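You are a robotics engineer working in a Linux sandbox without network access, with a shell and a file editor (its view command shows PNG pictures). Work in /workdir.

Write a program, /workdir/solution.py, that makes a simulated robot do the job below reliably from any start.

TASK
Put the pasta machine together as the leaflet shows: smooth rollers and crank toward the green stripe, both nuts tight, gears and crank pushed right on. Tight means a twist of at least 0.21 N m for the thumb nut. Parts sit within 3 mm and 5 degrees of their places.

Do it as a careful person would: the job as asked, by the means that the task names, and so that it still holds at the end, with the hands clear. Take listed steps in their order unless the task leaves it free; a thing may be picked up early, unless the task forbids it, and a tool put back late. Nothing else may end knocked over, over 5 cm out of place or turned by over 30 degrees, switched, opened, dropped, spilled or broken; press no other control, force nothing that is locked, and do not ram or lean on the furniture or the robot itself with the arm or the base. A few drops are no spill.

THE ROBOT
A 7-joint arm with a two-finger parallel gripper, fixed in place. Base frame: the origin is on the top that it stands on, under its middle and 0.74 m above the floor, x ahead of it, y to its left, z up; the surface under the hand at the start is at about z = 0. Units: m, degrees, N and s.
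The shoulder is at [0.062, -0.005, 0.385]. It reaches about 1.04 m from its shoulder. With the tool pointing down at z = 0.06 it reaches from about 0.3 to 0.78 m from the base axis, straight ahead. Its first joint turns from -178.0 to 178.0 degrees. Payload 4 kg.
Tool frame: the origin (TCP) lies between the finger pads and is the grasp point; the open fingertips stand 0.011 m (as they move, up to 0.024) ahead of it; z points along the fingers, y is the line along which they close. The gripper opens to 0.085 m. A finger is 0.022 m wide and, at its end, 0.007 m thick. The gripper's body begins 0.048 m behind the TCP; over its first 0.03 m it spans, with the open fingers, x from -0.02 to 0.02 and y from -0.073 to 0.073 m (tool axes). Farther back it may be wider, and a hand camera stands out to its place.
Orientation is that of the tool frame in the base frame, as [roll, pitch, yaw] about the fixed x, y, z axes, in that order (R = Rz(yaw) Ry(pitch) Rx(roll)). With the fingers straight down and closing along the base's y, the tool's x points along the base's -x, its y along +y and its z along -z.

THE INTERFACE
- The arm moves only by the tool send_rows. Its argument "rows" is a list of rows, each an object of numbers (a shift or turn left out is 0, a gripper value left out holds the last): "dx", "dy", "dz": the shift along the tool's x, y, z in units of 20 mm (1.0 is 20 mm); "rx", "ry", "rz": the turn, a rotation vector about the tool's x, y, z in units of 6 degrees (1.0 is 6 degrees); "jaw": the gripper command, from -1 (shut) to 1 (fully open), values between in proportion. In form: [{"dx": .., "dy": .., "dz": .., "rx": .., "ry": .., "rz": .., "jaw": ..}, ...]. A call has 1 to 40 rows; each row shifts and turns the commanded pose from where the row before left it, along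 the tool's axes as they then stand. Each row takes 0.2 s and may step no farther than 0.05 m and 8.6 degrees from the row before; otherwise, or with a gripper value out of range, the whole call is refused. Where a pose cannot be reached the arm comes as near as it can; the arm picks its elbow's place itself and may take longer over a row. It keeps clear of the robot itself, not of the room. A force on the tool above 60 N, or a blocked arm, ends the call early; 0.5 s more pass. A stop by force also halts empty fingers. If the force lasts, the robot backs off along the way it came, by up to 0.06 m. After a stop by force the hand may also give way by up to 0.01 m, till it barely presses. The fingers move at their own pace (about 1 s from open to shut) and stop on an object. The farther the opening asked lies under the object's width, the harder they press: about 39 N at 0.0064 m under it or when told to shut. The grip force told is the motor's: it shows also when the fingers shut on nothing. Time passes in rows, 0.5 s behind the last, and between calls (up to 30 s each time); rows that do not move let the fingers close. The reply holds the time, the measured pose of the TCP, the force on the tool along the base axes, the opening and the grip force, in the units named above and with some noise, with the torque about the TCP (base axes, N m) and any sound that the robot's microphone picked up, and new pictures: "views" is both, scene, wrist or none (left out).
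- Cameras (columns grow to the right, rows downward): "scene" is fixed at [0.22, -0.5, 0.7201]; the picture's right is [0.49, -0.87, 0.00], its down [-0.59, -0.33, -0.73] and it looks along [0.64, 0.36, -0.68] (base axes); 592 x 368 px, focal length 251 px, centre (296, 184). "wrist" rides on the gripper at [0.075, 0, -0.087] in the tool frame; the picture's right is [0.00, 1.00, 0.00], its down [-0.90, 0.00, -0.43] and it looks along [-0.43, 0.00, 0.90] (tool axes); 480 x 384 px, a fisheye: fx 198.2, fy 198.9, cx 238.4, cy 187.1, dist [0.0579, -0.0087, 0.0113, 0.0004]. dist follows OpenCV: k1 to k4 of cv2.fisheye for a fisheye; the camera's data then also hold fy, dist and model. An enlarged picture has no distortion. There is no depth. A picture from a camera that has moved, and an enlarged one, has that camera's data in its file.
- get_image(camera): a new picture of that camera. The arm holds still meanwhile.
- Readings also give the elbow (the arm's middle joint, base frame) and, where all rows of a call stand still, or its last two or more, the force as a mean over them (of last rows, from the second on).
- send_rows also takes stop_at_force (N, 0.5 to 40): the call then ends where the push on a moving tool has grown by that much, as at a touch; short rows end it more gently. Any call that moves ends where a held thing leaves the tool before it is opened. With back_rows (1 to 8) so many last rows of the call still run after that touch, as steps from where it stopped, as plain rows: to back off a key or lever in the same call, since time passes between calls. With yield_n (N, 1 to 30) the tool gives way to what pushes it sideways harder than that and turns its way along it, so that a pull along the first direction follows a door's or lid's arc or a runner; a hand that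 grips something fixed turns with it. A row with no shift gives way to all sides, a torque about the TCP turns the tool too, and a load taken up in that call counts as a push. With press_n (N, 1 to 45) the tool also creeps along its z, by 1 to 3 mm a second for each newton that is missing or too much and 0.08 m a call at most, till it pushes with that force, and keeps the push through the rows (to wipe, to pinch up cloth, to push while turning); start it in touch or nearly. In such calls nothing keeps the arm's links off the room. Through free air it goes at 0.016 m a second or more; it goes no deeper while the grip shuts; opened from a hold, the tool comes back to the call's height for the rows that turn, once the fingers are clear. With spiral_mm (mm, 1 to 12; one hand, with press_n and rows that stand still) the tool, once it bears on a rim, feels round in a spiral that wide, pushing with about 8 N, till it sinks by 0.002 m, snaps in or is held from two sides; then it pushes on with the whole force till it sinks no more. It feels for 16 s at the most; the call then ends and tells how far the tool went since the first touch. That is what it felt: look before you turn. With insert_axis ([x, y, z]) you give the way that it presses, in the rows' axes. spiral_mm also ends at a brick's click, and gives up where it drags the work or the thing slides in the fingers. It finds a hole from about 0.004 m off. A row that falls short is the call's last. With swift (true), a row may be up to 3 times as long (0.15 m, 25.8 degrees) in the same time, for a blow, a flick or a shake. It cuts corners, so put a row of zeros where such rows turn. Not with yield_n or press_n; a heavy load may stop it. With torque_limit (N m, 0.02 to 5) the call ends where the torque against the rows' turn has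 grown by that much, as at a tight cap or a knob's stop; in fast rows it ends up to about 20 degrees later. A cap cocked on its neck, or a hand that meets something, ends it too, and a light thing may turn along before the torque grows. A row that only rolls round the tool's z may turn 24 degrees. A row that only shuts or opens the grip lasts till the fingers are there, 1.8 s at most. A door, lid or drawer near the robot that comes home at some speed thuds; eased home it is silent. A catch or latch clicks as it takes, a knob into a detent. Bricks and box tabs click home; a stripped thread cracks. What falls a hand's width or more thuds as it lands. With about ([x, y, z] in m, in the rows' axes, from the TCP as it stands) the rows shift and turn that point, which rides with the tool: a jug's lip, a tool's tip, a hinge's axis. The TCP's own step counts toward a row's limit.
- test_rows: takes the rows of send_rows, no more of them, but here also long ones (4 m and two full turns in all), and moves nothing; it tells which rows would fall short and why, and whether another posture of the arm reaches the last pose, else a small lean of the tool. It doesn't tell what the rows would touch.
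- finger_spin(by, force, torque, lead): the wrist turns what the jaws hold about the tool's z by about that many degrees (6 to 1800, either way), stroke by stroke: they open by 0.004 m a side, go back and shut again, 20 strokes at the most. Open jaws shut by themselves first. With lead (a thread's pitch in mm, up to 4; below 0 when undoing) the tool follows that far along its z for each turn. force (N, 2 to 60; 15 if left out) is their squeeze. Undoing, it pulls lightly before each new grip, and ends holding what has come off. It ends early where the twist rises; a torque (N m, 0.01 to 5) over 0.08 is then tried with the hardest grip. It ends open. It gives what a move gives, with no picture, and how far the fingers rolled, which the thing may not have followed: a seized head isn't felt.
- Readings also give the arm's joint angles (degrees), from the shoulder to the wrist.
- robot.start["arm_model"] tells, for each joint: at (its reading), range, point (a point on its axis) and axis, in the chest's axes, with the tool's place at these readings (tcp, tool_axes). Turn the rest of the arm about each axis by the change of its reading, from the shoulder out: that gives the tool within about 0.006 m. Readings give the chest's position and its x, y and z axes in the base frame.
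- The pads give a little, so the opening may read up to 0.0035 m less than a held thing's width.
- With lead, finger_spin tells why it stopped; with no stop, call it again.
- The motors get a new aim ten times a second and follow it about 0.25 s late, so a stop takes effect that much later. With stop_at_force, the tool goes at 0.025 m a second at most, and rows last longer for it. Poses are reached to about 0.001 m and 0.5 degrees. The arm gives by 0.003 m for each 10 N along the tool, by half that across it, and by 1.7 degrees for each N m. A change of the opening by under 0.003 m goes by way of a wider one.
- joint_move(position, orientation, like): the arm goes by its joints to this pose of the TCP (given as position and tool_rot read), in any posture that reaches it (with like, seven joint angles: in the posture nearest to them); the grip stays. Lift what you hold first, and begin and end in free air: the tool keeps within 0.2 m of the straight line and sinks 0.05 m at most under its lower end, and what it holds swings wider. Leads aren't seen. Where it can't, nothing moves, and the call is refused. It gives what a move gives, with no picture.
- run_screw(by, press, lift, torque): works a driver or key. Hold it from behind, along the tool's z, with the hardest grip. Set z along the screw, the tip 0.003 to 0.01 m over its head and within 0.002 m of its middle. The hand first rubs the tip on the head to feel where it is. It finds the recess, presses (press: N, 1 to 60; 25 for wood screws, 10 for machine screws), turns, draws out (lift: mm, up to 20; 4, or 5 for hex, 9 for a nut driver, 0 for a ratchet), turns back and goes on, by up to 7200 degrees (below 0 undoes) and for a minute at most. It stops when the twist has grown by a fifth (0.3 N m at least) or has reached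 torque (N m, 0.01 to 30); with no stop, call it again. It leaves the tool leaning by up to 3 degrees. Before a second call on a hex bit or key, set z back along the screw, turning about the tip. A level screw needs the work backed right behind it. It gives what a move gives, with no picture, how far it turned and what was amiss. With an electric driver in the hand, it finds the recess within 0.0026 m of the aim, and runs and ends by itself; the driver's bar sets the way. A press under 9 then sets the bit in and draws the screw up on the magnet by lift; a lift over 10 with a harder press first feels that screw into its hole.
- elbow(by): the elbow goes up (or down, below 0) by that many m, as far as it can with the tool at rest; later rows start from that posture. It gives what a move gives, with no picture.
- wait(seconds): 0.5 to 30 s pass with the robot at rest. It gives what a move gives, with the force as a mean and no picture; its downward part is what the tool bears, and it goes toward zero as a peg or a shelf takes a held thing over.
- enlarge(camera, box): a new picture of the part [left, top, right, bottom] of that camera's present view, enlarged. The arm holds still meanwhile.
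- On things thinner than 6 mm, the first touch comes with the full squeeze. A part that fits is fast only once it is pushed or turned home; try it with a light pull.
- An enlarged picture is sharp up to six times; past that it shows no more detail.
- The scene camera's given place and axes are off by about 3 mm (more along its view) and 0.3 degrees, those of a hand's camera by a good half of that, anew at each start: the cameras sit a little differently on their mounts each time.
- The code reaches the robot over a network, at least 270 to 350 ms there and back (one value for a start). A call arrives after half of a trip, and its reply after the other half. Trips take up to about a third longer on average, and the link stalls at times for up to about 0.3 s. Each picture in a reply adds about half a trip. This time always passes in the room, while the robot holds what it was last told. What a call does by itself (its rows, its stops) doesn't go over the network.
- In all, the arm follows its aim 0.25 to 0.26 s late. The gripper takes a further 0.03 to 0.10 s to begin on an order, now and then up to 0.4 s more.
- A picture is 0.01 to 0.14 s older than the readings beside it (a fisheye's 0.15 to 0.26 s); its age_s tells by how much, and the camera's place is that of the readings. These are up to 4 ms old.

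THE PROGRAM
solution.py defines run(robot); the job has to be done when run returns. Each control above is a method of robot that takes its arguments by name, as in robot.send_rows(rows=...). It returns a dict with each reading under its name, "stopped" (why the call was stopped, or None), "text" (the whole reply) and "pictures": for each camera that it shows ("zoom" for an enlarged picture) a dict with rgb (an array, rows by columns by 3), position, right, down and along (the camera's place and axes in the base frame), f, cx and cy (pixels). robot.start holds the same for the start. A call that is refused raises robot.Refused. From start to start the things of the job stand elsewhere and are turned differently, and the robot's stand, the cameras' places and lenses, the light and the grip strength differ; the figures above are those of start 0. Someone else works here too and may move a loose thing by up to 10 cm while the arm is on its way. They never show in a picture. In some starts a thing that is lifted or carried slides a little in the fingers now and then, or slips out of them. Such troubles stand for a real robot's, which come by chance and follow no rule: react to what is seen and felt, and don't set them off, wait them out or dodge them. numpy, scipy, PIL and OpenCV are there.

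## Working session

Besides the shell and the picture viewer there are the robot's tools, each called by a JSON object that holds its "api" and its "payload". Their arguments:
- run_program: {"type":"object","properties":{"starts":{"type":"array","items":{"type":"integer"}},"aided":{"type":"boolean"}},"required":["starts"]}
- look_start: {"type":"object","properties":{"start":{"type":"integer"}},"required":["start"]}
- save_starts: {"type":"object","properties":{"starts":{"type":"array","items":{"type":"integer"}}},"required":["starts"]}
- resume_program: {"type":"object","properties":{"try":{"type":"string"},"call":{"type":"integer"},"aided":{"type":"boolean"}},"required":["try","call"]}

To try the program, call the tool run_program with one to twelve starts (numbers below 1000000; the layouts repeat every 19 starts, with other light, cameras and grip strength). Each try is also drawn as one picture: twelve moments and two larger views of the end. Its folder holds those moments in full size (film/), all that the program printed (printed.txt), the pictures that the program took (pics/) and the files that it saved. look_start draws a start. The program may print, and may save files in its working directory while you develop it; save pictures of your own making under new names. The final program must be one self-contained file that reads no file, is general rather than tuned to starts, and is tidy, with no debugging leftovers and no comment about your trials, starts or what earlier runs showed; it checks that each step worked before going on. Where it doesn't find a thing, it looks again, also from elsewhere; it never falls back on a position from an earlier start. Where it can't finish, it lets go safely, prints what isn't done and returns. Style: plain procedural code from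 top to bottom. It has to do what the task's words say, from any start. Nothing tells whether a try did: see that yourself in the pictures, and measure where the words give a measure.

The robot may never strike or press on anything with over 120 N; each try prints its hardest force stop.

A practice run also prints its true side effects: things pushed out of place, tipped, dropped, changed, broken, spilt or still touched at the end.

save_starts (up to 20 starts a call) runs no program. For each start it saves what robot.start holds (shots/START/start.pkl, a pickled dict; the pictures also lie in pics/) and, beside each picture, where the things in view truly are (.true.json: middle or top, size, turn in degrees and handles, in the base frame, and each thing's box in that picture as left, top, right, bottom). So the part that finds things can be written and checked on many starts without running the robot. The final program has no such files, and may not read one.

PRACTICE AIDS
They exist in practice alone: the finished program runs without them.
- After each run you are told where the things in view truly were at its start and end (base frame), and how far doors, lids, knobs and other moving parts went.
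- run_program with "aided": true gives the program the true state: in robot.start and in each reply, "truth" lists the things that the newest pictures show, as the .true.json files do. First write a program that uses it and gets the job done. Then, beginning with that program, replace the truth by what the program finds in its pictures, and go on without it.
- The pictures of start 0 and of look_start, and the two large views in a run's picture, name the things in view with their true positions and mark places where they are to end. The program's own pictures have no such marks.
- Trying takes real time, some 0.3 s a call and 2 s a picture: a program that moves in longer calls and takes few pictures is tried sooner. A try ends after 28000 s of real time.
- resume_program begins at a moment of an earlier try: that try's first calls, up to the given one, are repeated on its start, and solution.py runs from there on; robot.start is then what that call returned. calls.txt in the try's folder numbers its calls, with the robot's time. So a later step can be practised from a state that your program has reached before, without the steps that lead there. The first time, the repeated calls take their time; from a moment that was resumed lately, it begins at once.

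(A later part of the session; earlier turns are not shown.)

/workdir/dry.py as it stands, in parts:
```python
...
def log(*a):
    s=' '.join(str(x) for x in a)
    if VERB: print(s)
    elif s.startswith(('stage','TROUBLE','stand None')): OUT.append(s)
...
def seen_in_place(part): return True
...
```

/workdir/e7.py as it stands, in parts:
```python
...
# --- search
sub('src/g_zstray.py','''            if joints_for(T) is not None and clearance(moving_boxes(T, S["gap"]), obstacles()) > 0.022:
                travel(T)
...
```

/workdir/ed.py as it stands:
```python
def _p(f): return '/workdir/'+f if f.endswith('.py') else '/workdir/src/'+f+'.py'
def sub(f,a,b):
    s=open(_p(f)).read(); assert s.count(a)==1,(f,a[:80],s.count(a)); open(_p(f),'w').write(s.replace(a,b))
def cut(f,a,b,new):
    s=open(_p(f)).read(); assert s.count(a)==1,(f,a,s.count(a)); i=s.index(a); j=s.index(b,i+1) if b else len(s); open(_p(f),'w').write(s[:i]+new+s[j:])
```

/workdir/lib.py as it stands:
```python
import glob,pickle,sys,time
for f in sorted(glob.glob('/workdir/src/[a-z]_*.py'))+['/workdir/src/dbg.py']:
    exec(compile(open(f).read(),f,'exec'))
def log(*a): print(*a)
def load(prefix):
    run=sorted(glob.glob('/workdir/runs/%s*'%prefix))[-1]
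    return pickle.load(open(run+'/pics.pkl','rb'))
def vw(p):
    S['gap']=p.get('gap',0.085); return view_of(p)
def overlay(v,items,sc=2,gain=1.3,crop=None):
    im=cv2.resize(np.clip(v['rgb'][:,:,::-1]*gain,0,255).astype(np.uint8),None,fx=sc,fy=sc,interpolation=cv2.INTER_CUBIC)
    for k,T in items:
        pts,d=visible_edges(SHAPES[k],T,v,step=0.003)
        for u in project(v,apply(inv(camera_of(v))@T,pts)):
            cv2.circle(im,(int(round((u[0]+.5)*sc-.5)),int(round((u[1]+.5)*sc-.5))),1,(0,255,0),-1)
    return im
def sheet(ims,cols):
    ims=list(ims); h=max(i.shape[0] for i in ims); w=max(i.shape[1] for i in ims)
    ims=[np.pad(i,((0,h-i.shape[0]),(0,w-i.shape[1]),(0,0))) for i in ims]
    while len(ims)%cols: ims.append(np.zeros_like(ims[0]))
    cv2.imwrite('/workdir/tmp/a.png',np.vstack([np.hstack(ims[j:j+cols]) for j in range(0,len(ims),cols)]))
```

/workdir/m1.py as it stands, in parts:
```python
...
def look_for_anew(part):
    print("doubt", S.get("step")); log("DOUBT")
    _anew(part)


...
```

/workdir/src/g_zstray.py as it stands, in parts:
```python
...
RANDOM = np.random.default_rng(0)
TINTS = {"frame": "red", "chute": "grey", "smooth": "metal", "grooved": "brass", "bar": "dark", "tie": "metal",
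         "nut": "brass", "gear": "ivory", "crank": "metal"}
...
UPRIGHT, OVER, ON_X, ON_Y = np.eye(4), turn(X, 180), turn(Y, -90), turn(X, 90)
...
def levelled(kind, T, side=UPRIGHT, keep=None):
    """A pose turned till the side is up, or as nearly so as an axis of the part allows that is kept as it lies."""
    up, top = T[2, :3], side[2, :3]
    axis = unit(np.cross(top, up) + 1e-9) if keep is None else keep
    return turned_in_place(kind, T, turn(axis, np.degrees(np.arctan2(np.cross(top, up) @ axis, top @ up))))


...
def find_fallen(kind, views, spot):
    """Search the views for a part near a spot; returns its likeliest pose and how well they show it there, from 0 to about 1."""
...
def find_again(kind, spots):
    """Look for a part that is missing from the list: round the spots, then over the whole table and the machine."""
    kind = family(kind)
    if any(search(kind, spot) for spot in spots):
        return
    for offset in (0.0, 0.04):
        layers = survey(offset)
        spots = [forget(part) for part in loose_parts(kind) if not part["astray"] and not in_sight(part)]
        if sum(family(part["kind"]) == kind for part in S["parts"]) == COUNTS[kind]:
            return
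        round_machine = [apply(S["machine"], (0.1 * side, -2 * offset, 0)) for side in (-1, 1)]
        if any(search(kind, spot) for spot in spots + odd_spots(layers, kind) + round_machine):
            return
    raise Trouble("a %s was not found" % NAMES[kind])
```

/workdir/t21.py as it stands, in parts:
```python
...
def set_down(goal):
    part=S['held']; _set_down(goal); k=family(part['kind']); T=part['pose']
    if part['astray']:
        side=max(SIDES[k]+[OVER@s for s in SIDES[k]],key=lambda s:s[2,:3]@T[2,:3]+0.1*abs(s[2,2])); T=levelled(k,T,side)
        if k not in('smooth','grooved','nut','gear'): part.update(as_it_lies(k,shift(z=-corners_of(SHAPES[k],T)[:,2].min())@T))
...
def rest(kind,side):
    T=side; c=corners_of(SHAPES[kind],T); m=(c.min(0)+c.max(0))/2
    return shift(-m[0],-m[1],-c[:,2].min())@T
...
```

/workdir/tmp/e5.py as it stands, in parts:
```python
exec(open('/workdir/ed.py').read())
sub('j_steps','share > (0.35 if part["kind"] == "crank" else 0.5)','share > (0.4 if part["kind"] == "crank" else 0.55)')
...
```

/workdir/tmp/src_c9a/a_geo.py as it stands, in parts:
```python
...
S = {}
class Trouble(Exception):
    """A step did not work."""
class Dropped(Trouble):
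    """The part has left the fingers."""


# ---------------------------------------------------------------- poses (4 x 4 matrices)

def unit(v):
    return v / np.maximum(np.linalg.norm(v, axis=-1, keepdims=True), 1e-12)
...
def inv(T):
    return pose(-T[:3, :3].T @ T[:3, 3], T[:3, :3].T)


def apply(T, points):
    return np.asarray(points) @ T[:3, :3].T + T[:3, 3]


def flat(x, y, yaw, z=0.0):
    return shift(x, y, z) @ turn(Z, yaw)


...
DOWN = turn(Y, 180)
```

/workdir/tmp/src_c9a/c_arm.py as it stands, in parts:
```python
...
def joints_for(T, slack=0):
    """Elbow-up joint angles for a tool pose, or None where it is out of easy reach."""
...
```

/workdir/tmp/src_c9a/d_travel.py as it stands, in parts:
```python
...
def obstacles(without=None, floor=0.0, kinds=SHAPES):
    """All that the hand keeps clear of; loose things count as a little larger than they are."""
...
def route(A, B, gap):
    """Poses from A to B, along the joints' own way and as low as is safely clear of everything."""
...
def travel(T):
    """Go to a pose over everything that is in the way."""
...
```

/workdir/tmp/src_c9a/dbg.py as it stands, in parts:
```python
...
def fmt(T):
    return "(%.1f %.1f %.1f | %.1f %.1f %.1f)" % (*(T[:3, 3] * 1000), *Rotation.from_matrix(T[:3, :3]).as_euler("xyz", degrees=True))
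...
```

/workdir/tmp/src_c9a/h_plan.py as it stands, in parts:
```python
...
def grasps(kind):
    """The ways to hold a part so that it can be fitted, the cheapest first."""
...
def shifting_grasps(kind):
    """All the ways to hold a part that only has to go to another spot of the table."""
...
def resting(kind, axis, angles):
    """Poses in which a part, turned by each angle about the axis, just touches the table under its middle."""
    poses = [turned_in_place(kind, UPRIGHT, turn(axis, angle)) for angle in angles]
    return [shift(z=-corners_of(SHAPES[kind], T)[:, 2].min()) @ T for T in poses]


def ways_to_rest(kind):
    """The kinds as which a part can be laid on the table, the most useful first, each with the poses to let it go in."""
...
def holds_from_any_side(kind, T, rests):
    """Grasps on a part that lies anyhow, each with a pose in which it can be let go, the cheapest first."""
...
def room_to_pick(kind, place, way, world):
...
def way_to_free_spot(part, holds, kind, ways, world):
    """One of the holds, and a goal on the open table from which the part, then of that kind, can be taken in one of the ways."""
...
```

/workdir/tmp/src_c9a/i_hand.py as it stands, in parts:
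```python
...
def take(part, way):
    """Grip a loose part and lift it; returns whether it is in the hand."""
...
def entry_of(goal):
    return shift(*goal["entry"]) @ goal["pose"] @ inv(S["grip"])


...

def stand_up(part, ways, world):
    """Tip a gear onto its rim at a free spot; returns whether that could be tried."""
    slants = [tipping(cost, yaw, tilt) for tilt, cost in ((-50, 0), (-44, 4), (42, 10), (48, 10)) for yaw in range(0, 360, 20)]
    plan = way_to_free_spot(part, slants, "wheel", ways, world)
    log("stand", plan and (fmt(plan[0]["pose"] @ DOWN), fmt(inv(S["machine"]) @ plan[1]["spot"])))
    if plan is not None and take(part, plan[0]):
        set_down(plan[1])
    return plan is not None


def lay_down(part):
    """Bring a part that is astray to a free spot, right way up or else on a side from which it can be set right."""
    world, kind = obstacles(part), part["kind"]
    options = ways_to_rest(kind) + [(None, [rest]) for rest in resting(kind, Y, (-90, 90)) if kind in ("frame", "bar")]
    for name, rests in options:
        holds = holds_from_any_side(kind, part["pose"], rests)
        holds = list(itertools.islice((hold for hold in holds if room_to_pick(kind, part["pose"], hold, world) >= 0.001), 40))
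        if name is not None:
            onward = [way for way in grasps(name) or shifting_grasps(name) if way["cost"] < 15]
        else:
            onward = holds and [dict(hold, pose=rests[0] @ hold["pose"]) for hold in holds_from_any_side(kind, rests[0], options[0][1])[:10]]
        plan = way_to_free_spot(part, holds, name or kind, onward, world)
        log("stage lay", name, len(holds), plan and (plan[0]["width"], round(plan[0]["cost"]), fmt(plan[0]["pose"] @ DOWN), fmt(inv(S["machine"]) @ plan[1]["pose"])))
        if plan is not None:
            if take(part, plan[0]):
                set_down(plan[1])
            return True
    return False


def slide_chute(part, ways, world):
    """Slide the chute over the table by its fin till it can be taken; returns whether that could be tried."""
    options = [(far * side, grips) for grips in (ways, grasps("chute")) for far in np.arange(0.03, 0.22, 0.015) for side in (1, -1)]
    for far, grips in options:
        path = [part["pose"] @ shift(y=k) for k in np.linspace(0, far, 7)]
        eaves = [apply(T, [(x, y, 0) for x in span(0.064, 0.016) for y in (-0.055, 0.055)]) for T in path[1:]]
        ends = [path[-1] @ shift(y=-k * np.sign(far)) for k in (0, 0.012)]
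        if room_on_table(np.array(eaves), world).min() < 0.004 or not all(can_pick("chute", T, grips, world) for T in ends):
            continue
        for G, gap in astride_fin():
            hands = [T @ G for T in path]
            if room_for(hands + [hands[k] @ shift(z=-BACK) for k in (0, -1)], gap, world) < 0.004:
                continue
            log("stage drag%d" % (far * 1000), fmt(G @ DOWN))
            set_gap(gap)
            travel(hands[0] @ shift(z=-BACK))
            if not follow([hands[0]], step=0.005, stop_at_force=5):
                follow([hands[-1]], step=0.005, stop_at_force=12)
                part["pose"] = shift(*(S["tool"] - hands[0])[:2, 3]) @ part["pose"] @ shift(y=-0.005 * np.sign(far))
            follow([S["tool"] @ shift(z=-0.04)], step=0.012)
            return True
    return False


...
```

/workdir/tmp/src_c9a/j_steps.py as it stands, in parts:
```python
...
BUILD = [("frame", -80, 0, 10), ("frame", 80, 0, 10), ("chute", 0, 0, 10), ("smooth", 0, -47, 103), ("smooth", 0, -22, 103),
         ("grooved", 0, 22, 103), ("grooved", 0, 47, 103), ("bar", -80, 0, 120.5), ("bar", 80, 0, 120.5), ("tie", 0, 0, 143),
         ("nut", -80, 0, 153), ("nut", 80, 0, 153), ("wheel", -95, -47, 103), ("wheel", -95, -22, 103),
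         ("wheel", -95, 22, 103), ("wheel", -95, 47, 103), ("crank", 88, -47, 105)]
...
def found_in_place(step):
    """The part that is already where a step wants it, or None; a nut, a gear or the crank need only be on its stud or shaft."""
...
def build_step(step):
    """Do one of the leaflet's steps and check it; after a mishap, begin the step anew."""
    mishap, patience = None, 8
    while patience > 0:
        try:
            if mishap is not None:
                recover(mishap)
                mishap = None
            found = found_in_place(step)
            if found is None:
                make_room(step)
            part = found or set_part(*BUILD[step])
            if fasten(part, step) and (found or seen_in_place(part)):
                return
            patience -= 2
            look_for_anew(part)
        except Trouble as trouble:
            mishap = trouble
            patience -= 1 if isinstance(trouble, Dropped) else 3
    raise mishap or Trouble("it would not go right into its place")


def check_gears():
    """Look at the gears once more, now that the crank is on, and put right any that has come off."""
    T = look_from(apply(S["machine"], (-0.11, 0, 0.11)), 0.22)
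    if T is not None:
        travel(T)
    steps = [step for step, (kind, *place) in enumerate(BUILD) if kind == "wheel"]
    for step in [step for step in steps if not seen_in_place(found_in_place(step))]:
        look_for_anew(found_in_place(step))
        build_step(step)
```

```bash
cd /workdir && cat > tmp/t2.py <<'EOF'
exec(open('lib.py').read())
P=load('031_start116'); names=list(P)
S['mount']=P['info']['mount']; S['machine']=S['table']=M=P['info']['machine']; S['wood']=P['info']['wood']; S['held']=None
rr=[n for n in names if 'round' in n]
print([n for n in rr][:40])
for lo,hi in (('374_','378_z'),('379_','383_z')):
  r=[n for n in names if lo<=n<=hi and 'round' in n]
  S['parts']=P[r[0]]['parts']
  views=[vw(P[n]) for n in r]
  for tint in ('dark','dull'):
    TINTS['bar']=tint
    t=time.time(); print(tint,len(views),find_fallen('bar',views,apply(M,(0.25,0.11,0.01)))[1],time.time()-t)
EOF
python3 tmp/t2.py; ls -t t*.py | head -5; head -30 t20.py; cat t17.sh; sed -n 1,40p t17.py
```

```text
['026_round', '027_round', '028_round', '029_round', '030_round', '031_round', '032_round', '033_round', '034_round', '035_round', '047_round', '048_round', '049_round', '050_round', '051_round', '052_round', '053_round', '054_round', '055_round', '056_round', '068_round', '069_round', '070_round', '071_round', '072_round', '073_round', '074_round', '075_round', '076_round', '077_round', '081_round', '082_round', '083_round', '084_round', '085_round', '086_round', '087_round', '088_round', '089_round', '090_round']
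    found bar (250.5 108.3 5.3 | -3.1 87.8 13.9) share 0.68 merit 0.63
    found bar (250.5 108.3 5.4 | -1.6 87.8 15.3) share 0.68 merit 0.66
    found bar (250.5 108.3 5.6 | 5.7 -88.5 -168.7) share 0.69 merit 0.69
    found bar (250.4 108.3 5.6 | 3.2 -88.7 -166.2) share 0.69 merit 0.67
dark 5 0.7850987999094435 22.561071634292603
    found bar (250.5 108.3 5.5 | -0.4 88.4 16.6) share 0.69 merit 0.71
    found bar (250.4 108.3 5.7 | 5.3 -88.9 -168.3) share 0.69 merit 0.72
    found bar (250.4 108.3 5.8 | -5.7 89.2 11.3) share 0.69 merit 0.72
    found bar (250.5 108.3 5.6 | 2.8 -88.6 -165.8) share 0.69 merit 0.73
dull 5 0.7970494173099568 21.893272161483765
    found bar (79.0 142.5 25.5 | 36.4 -32.1 -156.5) share 0.00 merit 0.00
    found bar (83.1 134.9 8.9 | 12.2 -1.0 -140.3) share 0.00 merit 0.00
    found bar (84.7 146.6 23.4 | 30.2 0.0 -135.1) share 0.00 merit 0.00
    found bar (83.5 163.9 25.5 | 36.4 -32.1 23.5) share 0.00 merit 0.00
dark 5 0.0 15.410558700561523
    found bar (250.1 108.3 6.6 | 175.7 -88.4 21.3) share 0.62 merit 0.64
    found bar (250.1 108.3 6.5 | 175.2 -88.5 21.8) share 0.62 merit 0.64
    found bar (250.1 108.3 6.6 | -175.4 88.4 -158.4) share 0.62 merit 0.64
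    found bar (250.1 108.3 6.7 | 177.6 -88.0 19.4) share 0.60 merit 0.64
dull 5 0.7062140319132761 20.902239084243774
t21.py
t20.py
t17.py
t16.py
t14.py
exec(open('tdet.py').read().split("if __name__")[0])
for run in sorted(glob.glob('runs/0[01][089]_*')+glob.glob('runs/01[2-8]*')):
    try:
        P=pickle.load(open(run+'/pics.pkl','rb')); M=pickle.load(open(run+'/marks.pkl','rb'))
        st=pickle.loads(M['frame1'][1])
    except Exception as e: continue
    out=[]
    for k,T in [tpose(t) for t in P['info']['truth']]:
        d=min([np.linalg.norm(p['pose'][:2,3]-T[:2,3]) for p in st['parts'] if p['kind']==k]+[9])
        if d>0.004: out.append((k,round(d*1000)))
    print(run,out)
(python3 t17.py 020_start33 > tmp/o1.txt; cp tmp/a.png tmp/a1.png) & (sed 's/sheet(ims,6)/cv2.imwrite("tmp\/a2.png",np.vstack([np.hstack(ims[i:i+6]) for i in range(0,len(ims),6)]))/' t17.py > tmp/t17b.py; python3 tmp/t17b.py 022_start33 > tmp/o2.txt); wait; cat tmp/o1.txt tmp/o2.txt; python3 -c "
import cv2,numpy as np
cv2.imwrite('tmp/a.png',np.vstack([cv2.imread('tmp/a1.png'),cv2.imread('tmp/a2.png')]))"
exec(open('lib.py').read())
def cases(run):
    P=load(run); out=[]
    for k,p in P.items():
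        if '_scene_' in k: out.append({'name':run[:3]+':'+k,'kind':family(k.split('_')[-1]),'p':p,'pics':[],'info':P['info']})
        if '_round' in k: out[-1]['pics'].append(p)
    return [c for c in out if c['pics']]
def use(c):
    S.update(mount=c['info']['mount'],wood=c['info']['wood'],machine=c['info']['machine'],table=c['info']['machine'],held=None)
    S['parts']=[dict(q) for q in c['pics'][0]['parts']]
    return [vw(p) for p in c['pics']]
def crop(v,kind,T,size=240,others=()):
    px=project(v,apply(inv(camera_of(v)),corners_of(SHAPES[kind],T))); m=(px.min(0)+px.max(0))/2; h=max((px.max(0)-px.min(0)).max()/2+12,30)
    k=size/2/h; im=cv2.warpAffine(v['rgb'][:,:,::-1],np.array([[k,0,size/2-k*m[0]],[0,k,size/2-k*m[1]]]),(size,size),flags=cv2.INTER_CUBIC)
    im=np.clip(im*1.3,0,255).astype(np.uint8)
    pts,d=visible_edges(SHAPES[kind],T,v,others,step=0.003)
    for u in project(v,apply(inv(camera_of(v))@T,pts)): cv2.circle(im,tuple(int(round(a)) for a in (u-m)*k+size/2),1,(0,255,0),-1)
    return im
if __name__=='__main__':
  ims=[]
  for run in sys.argv[1:]:
    solved=[]
    for c in cases(run):
        views=use(c); kind=c['kind']
        rough=[q for q in S['parts'] if q.get('rough')]
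        S['parts']=[q for q in S['parts'] if not q.get('rough')]+solved
        t=time.time(); r=find_fallen(kind,views,c['p']['spot']+[0.05,-0.04,0],S['parts'])
        tr=c['p']['truth']
        print(c['name'],'%.1fs'%(time.time()-t),len(r),[(np.round(apply(inv(S['machine']),x['centre'])*1000),x['tilt']) for x in tr])
        for x in r[:2]: print('    %.2f %.2f %.2f %.2f'%x[:4],np.round(apply(inv(S['machine']),middle_of({'kind':kind,'pose':x[4]}))*1000),fmt(inv(S['machine'])@x[4]))
        if r:
            solved.append({'kind':kind,'pose':r[0][4],'fitted':False})
            ims+=[crop(v,kind,r[0][4]) for v in views[1:4:2]]
  sheet(ims,6)
```

```bash
cd /workdir && cat > tmp/e1.py <<'EOF'
exec(open('/workdir/ed.py').read())
sub('g_zstray','"bar": "dark"','"bar": "dull"')
sub('a_geo','''    """The part has left the fingers."""
''','''    """The part has left the fingers."""


class Lost(Trouble):
    """A part was looked for everywhere in vain."""
''')
sub('g_zstray','raise Trouble("a %s was not found"','raise Lost("a %s was not found"')
sub('j_steps','patience -= 1 if isinstance(trouble, Dropped) else 3','patience -= {Dropped: 1, Lost: 4}.get(type(trouble), 3)')
cut('j_steps','''    steps = [step for step, (kind, *place) in enumerate(BUILD) if kind == "wheel"]''',None,
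'''    gears = {step: found_in_place(step) for step, (kind, *place) in enumerate(BUILD) if kind == "wheel"}
    for step in [step for step, gear in gears.items() if not seen_in_place(gear)]:
        look_for_anew(gears[step])
        build_step(step)
''')
cut('i_hand','def lay_down(part):','def slide_chute',
'''def lay_down(part):
    """Bring a part that is astray to a free spot, right way up or else lying so that it can be set right from there."""
    world, kind = obstacles(part), part["kind"]
    options = [(name, rests, None) for name, rests in ways_to_rest(kind)]
    if kind in ("frame", "bar"):
        sides = resting(kind, Y, (-90, 90))
        options += [(kind, [side], options[0][1]) for side in sides] + [(kind, resting(kind, Y, [180]), sides)]
    for name, rests, after in options:
        holds = holds_from_any_side(kind, part["pose"], rests)
        holds = list(itertools.islice((hold for hold in holds if room_to_pick(kind, part["pose"], hold, world) >= 0.001), 40))
        if after is None:
            onward = [way for way in grasps(name) or shifting_grasps(name) if way["cost"] < 15]
        else:
            onward = holds and [dict(hold, pose=rests[0] @ hold["pose"]) for hold in holds_from_any_side(kind, rests[0], after)[:10]]
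        plan = way_to_free_spot(part, holds, name, onward, world)
        log("stage lay", name if after is None else "half", len(holds), plan and (plan[0]["width"], round(plan[0]["cost"]), fmt(plan[0]["pose"] @ DOWN), fmt(inv(S["machine"]) @ plan[1]["pose"])))
        if plan is not None:
            if take(part, plan[0]):
                set_down(plan[1])
            return True
    return False


''')
sub('i_hand','''    log("stand", plan and (fmt(plan[0]["pose"] @ DOWN), fmt(inv(S["machine"]) @ plan[1]["spot"])))
    if plan is not None and take(part, plan[0]):
''','''    log("stand", plan and (fmt(plan[0]["pose"] @ DOWN), fmt(inv(S["machine"]) @ plan[1]["spot"])))
    if plan is not None and take(part, plan[0]):
        carry_level(plan[1])
''')
sub('i_hand','def stand_up(part, ways, world):','''def carry_level(goal):
    """Carry the held part over its goal as it lay, so that it is tipped only there, where it has the most room."""
    level = levelled(S["held"]["kind"], goal["pose"])
    over = entry_of(dict(goal, pose=level))
    if joints_for(over) is not None and route(S["tool"], over, S["gap"]) and route(over, entry_of(goal), S["gap"]):
        travel(over)
    else: log("stage tipping far")


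def stand_up(part, ways, world):''')
EOF
python3 tmp/e1.py; cat dall.sh; python3 - <<'EOF'
import re
s=open('/workdir/t21.py').read()
if 'bar_118' not in s:
    s=s.replace("ONM={","ONM={'bar_118':(7,'bar',flat(-0.168,0.075,4)@rest('bar',OVER)),")
    open('/workdir/t21.py','w').write(s)
EOF
(timeout 500 python3 t21.py bar_118 "[4,0,3,6,1,2]" > tmp/o1.txt 2>&1 &) ; timeout 550 python3 dry.py m1.py "range(0,19,2)"; cat tmp/o1.txt
```

```text
#!/bin/bash
# dall.sh [seed] [layouts]
L=${2:-list(range(19))}
python3 dry.py m1.py "($L)[0::2]" ${1:-0} > tmp/d0.txt 2>&1 &
python3 dry.py m1.py "($L)[1::2]" ${1:-0} > tmp/d1.txt 2>&1
wait; cat tmp/d0.txt tmp/d1.txt | sed 's/stage //g; s/TROUBLE/!!/g; s/it could not be taken/ntk/g; s/ calls [0-9]*//' | sort -n
0 cpu 39 sim 916 calls 287 chute: stage chute None; stage bar; stage drag-105
2 cpu 43 sim 920 calls 292 nut2: stage nut | crank: stage crank
4 cpu 36 sim 956 calls 293 nut1: stage nut | nut2: stage nut
6 cpu 38 sim 994 calls 304 roller1: stage tie | nut1: stage nut
8 cpu 37 sim 927 calls 281 nut1: stage nut
10 cpu 43 sim 1005 calls 313 chute: stage chute None; stage drag45; stage chute | roller1: stage tie | crank: stage crank
12 cpu 40 sim 961 calls 304 chute: stage chute | roller1: stage tie | crank: stage crank
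14 cpu 35 sim 962 calls 292 chute: stage chute | roller1: stage tie
16 cpu 34 sim 928 calls 284 nut1: stage nut
18 cpu 41 sim 989 calls 316 chute: stage chute | roller1: stage tie | nut2: stage nut | crank: stage crank
```

```bash
cd /workdir && timeout 400 python3 dry.py m1.py "range(1,19,2)"; cat tmp/o1.txt
```

```text
1 cpu 42 sim 1009 calls 315 chute: stage chute | roller1: stage tie | nut1: stage nut | crank: stage crank
3 cpu 31 sim 954 calls 283 roller1: stage tie
5 cpu 33 sim 940 calls 296 nut1: stage nut | crank: stage crank
7 cpu 27 sim 929 calls 286 chute: stage chute None; stage drag45 | roller4: stage bar
9 cpu 33 sim 986 calls 305 roller1: stage tie | nut1: stage nut
11 cpu 29 sim 1016 calls 319 chute: stage chute | nut1: stage nut | crank: stage crank
13 cpu 29 sim 906 calls 290 roller1: stage tie | crank: stage crank
15 cpu 29 sim 889 calls 279 chute: stage chute
17 cpu 31 sim 965 calls 307 chute: stage chute | roller1: stage tie | crank: stage crank
bar_118 4:ok[bar-,half-,half-,half,s,bar-,half-,half,s,bar]108s 0:ok[bar-,half-,half,s,bar]52s 3:ok[bar-,half-,half-,half,s,bar-,half-,half,s,bar]110s 6:ok[tie*,bar-,half-,half-,half,s,bar-,half,s,bar]99s 1:ok[bar-,half-,half,s,bar]55s 2:ok[bar-,half-,half,s,bar]53s
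```

```bash
cd /workdir && python3 - <<'EOF'
exec(open('/workdir/ed.py').read())
sub('i_hand','''    else: log("stage tipping far")
''','')
EOF
cat m1.py src/dbg.py mk.py fin.py; cp -r src tmp/src_c10a; python3 fin.py tmp/final.py; awk 'length>140 {print FILENAME": "FNR": "length}' tmp/final.py; wc tmp/final.py; df -h /workdir | tail -1; du -sh runs
```

```text
def setup():
    locate_machine()
    survey()
    for p in S["parts"]: log("  part", p["kind"], fmt(inv(S["machine"]) @ p["pose"]), "%.2f" % p.get("score", 0))


def final():
    check_gears()
    withdraw()
    r = S["robot"].get_image(camera="scene")
    for t in r.get("truth") or []: log("  truth", t["name"], np.round(apply(inv(S["machine"]), t["centre"]) * 1000, 1), t.get("tilt"), t["yaw"], t.get("foot_top_z"))
    print("done")
STEP_NAMES = "frame1 frame2 chute roller1 roller2 roller3 roller4 bar1 bar2 tie nut1 nut2 gear1 gear2 gear3 gear4 crank".split()
STEPS = [("setup", setup)] + [(n, functools.partial(build_step, k)) for k, n in enumerate(STEP_NAMES)] + [("final", final)]
_recover, _anew = recover, look_for_anew
def recover(mishap):
    print("mishap", S.get("step"), type(mishap).__name__[0], "" if isinstance(mishap, Dropped) else str(mishap)[:60], S["held"] and S["held"]["kind"])
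    snap("mishap", (0, 0, 0), 0.4)
    _recover(mishap)
def look_for_anew(part):
    print("doubt", S.get("step")); log("DOUBT")
    _anew(part)


def run(robot):
    S.update(parts=[], held=None, mount=np.zeros(6))
    first = restore(robot)
    note(robot.start)
    if first is None:
        S["lens"] = view_of(robot.start["pictures"]["wrist"])
        S["scene"] = {k: v for k, v in view_of(robot.start["pictures"]["scene"]).items() if k not in ("rgb", "tones")}
    elif "machine" in S:
        S.setdefault("table", S["machine"])
        for p in S["parts"]: p.setdefault("astray", False)
    names = [n for n, f in STEPS]
    try:
        for name, step in STEPS[names.index(first) if first else 0:names.index(LAST) + 1 if "LAST" in globals() else None]:
            S["step"] = name
            mark(name)
            step()
        mark("end")
    except Exception as e:
        import traceback
        log("TROUBLE", traceback.format_exc()); print("TROUBLE", name, repr(e))
        dump()
        snap("trouble", (0, 0, 0), 0.5); keep("trouble", S["robot"].get_image(camera="wrist")["pictures"]["wrist"])
    dump()


import pickle, time as _time
DBG = {"pics": {}, "n": 0, "calls": 0, "t0": _time.time()}
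np.set_printoptions(precision=4, suppress=True, linewidth=200)
def log(*a):
    with open("log.txt", "a") as f:
        print(*a, file=f)
import warnings; warnings.simplefilter("ignore")
def fmt(T):
    return "(%.1f %.1f %.1f | %.1f %.1f %.1f)" % (*(T[:3, 3] * 1000), *Rotation.from_matrix(T[:3, :3]).as_euler("xyz", degrees=True))
def trace(reply):
    if reply["time_s"] > 3800 and not DBG.get("late"):
        DBG["late"] = True
        raise TimeoutError
    T = inv(S["machine"]) @ S["tool"] if "machine" in S else S["tool"]
    R = S["machine"][:3, :3] if "machine" in S else np.eye(3)
    known = ("time_s", "position", "tool_rot", "contact_force", "wrist_torque", "finger_gap", "grasp_force", "joint angles", "elbow", "chest", "joints allow", "mean force")
    extra = [l for l in reply["text"].split("\n") if not l.startswith(known)]
    extra = [l.replace("the force on the tool changed by as much as was asked", "FORCE").split("; the commanded pose")[0].replace("out of reach, approached as far as the arm can", "short") for l in extra]
    log("    #%d t%.0f" % (DBG["calls"], reply["time_s"]), fmt(T @ DOWN), "F", np.round(S["force"] @ R, 1), "M", np.round(np.array(reply["wrist_torque"]) @ R, 2), "g%.1f/%.0f" % (S["gap"] * 1000, reply["grasp_force"]), "q", *np.round(S["joints"]).astype(int), *extra)
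def keep(name, pic, **more):
    if name is None:
        import sys
        f = sys._getframe(2); who = f.f_code.co_name; L = f.f_locals
        if who == "look_at_table": who = f.f_back.f_code.co_name
        name = {"rough_places": "base", "calibrate": "cal", "<listcomp>": "survey", "look_again": "again", "views_round": "round", "take": "close_", "check_grip": "held_", "seen_in_place": "check_"}.get(who, who)
        if name.endswith("_"): name += L["kind"] if "kind" in L else L["part"]["kind"]
    DBG["n"] += 1
    DBG["pics"]["%03d_%s" % (DBG["n"], name)] = dict(pic, tool=S["tool"], gap=S["gap"], grip=S.get("grip") if S.get("held") else None,
        parts=[dict(p) for p in S["parts"]], held=S["held"] and S["held"]["kind"], **more)
def dump():
    DBG["pics"]["info"] = {"mount": S["mount"], "machine": S.get("machine"), "wood": S.get("wood"), "truth": S["robot"].start.get("truth")}
    pickle.dump(DBG["pics"], open("pics.pkl", "wb"))
    pickle.dump(DBG.get("marks", {}), open("marks.pkl", "wb"))
def mark(name):
    state = {k: v for k, v in S.items() if k not in ("robot", "reply")}
    state["lens"] = {k: v for k, v in S["lens"].items() if k not in ("rgb", "tones")}
    DBG.setdefault("marks", {})[name] = (DBG["calls"], pickle.dumps(state))
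    log("== MARK", name, "call", DBG["calls"], "real %.0f" % (_time.time() - DBG["t0"]))
class Counted:
    def __init__(self, robot): self._r = robot
    def __getattr__(self, name):
        f = getattr(self._r, name)
        if name in ("start", "Refused"): return f
        def g(**k):
            DBG["calls"] += 1
            return f(**k)
        return g
def restore(robot):
    import base64
    S["robot"] = Counted(robot)
    if "RESUME" not in globals(): return None
    S.update(pickle.loads(base64.b64decode(RESUME[2]))); DBG["calls"] = RESUME[1]
    return RESUME[0]
def snap(name, point=(0, 0, 0.11), half=0.14):
    v = S["scene"]
    px = project(v, apply(inv(v["told"]), apply(S["machine"], point))); d = np.linalg.norm(apply(inv(v["told"]), apply(S["machine"], point)))
    h = half / d * v["f"][0]
    reply = S["robot"].enlarge(camera="scene", box=[int(max(px[0]-h,0)), int(max(px[1]-h,0)), int(min(px[0]+h,592)), int(min(px[1]+h,368))])
    keep(name, reply["pictures"]["zoom"], truth=reply.get("truth"))
    if "crank" in name: log("   truth", [t for t in (reply.get("truth") or []) if "crank" in str(t)])
import sys,glob,pickle,base64
# mk.py MAIN [last=NAME] [from=RUN:MARK[:AS]]
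s=''.join(open(f).read() for f in sorted(glob.glob('src/[a-z]_*.py'))+['src/dbg.py']+sys.argv[1].split(','))
for a in sys.argv[2:]:
    k,v=a.split('=')
    if k=='last': s+='\nLAST=%r\n'%v
    if k=='from':
        run,name,*rest=v.split(':'); run=sorted(glob.glob('runs/%s*'%run))[-1]
        call,blob=pickle.load(open(run+'/marks.pkl','rb'))[name]
        s+='\nRESUME=(%r,%d,%r)\n'%(rest[0] if rest else name,call,base64.b64encode(blob).decode()); print('resume try',run[5:],'call',call)
open('solution.py','w').write(s); compile(s,'solution.py','exec')
# builds the final solution.py (no logging) from src/
import ast,glob,sys
s=''.join(open(f).read() for f in sorted(glob.glob('src/[a-z]_*.py')))
def dbg(n):
    if isinstance(n,ast.Expr) and isinstance(n.value,ast.Call) and getattr(n.value.func,'id',None) in ('log','trace','keep','snap','mark','dump'): return True
    return isinstance(n,ast.For) and all(dbg(b) for b in n.body)
drop=set()
for n in ast.walk(ast.parse(s)):
    if dbg(n): drop|=set(range(n.lineno,n.end_lineno+1))
s=''.join(l for i,l in enumerate(s.splitlines(True),1) if i not in drop)
compile(s,'solution.py','exec')
open(sys.argv[1] if len(sys.argv)>1 else 'solution.py','w').write(s)
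print(len(s.splitlines()),'lines')
2423 lines
tmp/final.py: 1338: 141
  2423  15218 115718 tmp/final.py
/dev/vda        252G   14G   68G  17% /
12G	runs
```

```bash
cd /workdir && python3 mk.py m1.py
```

```text
(no output)
```

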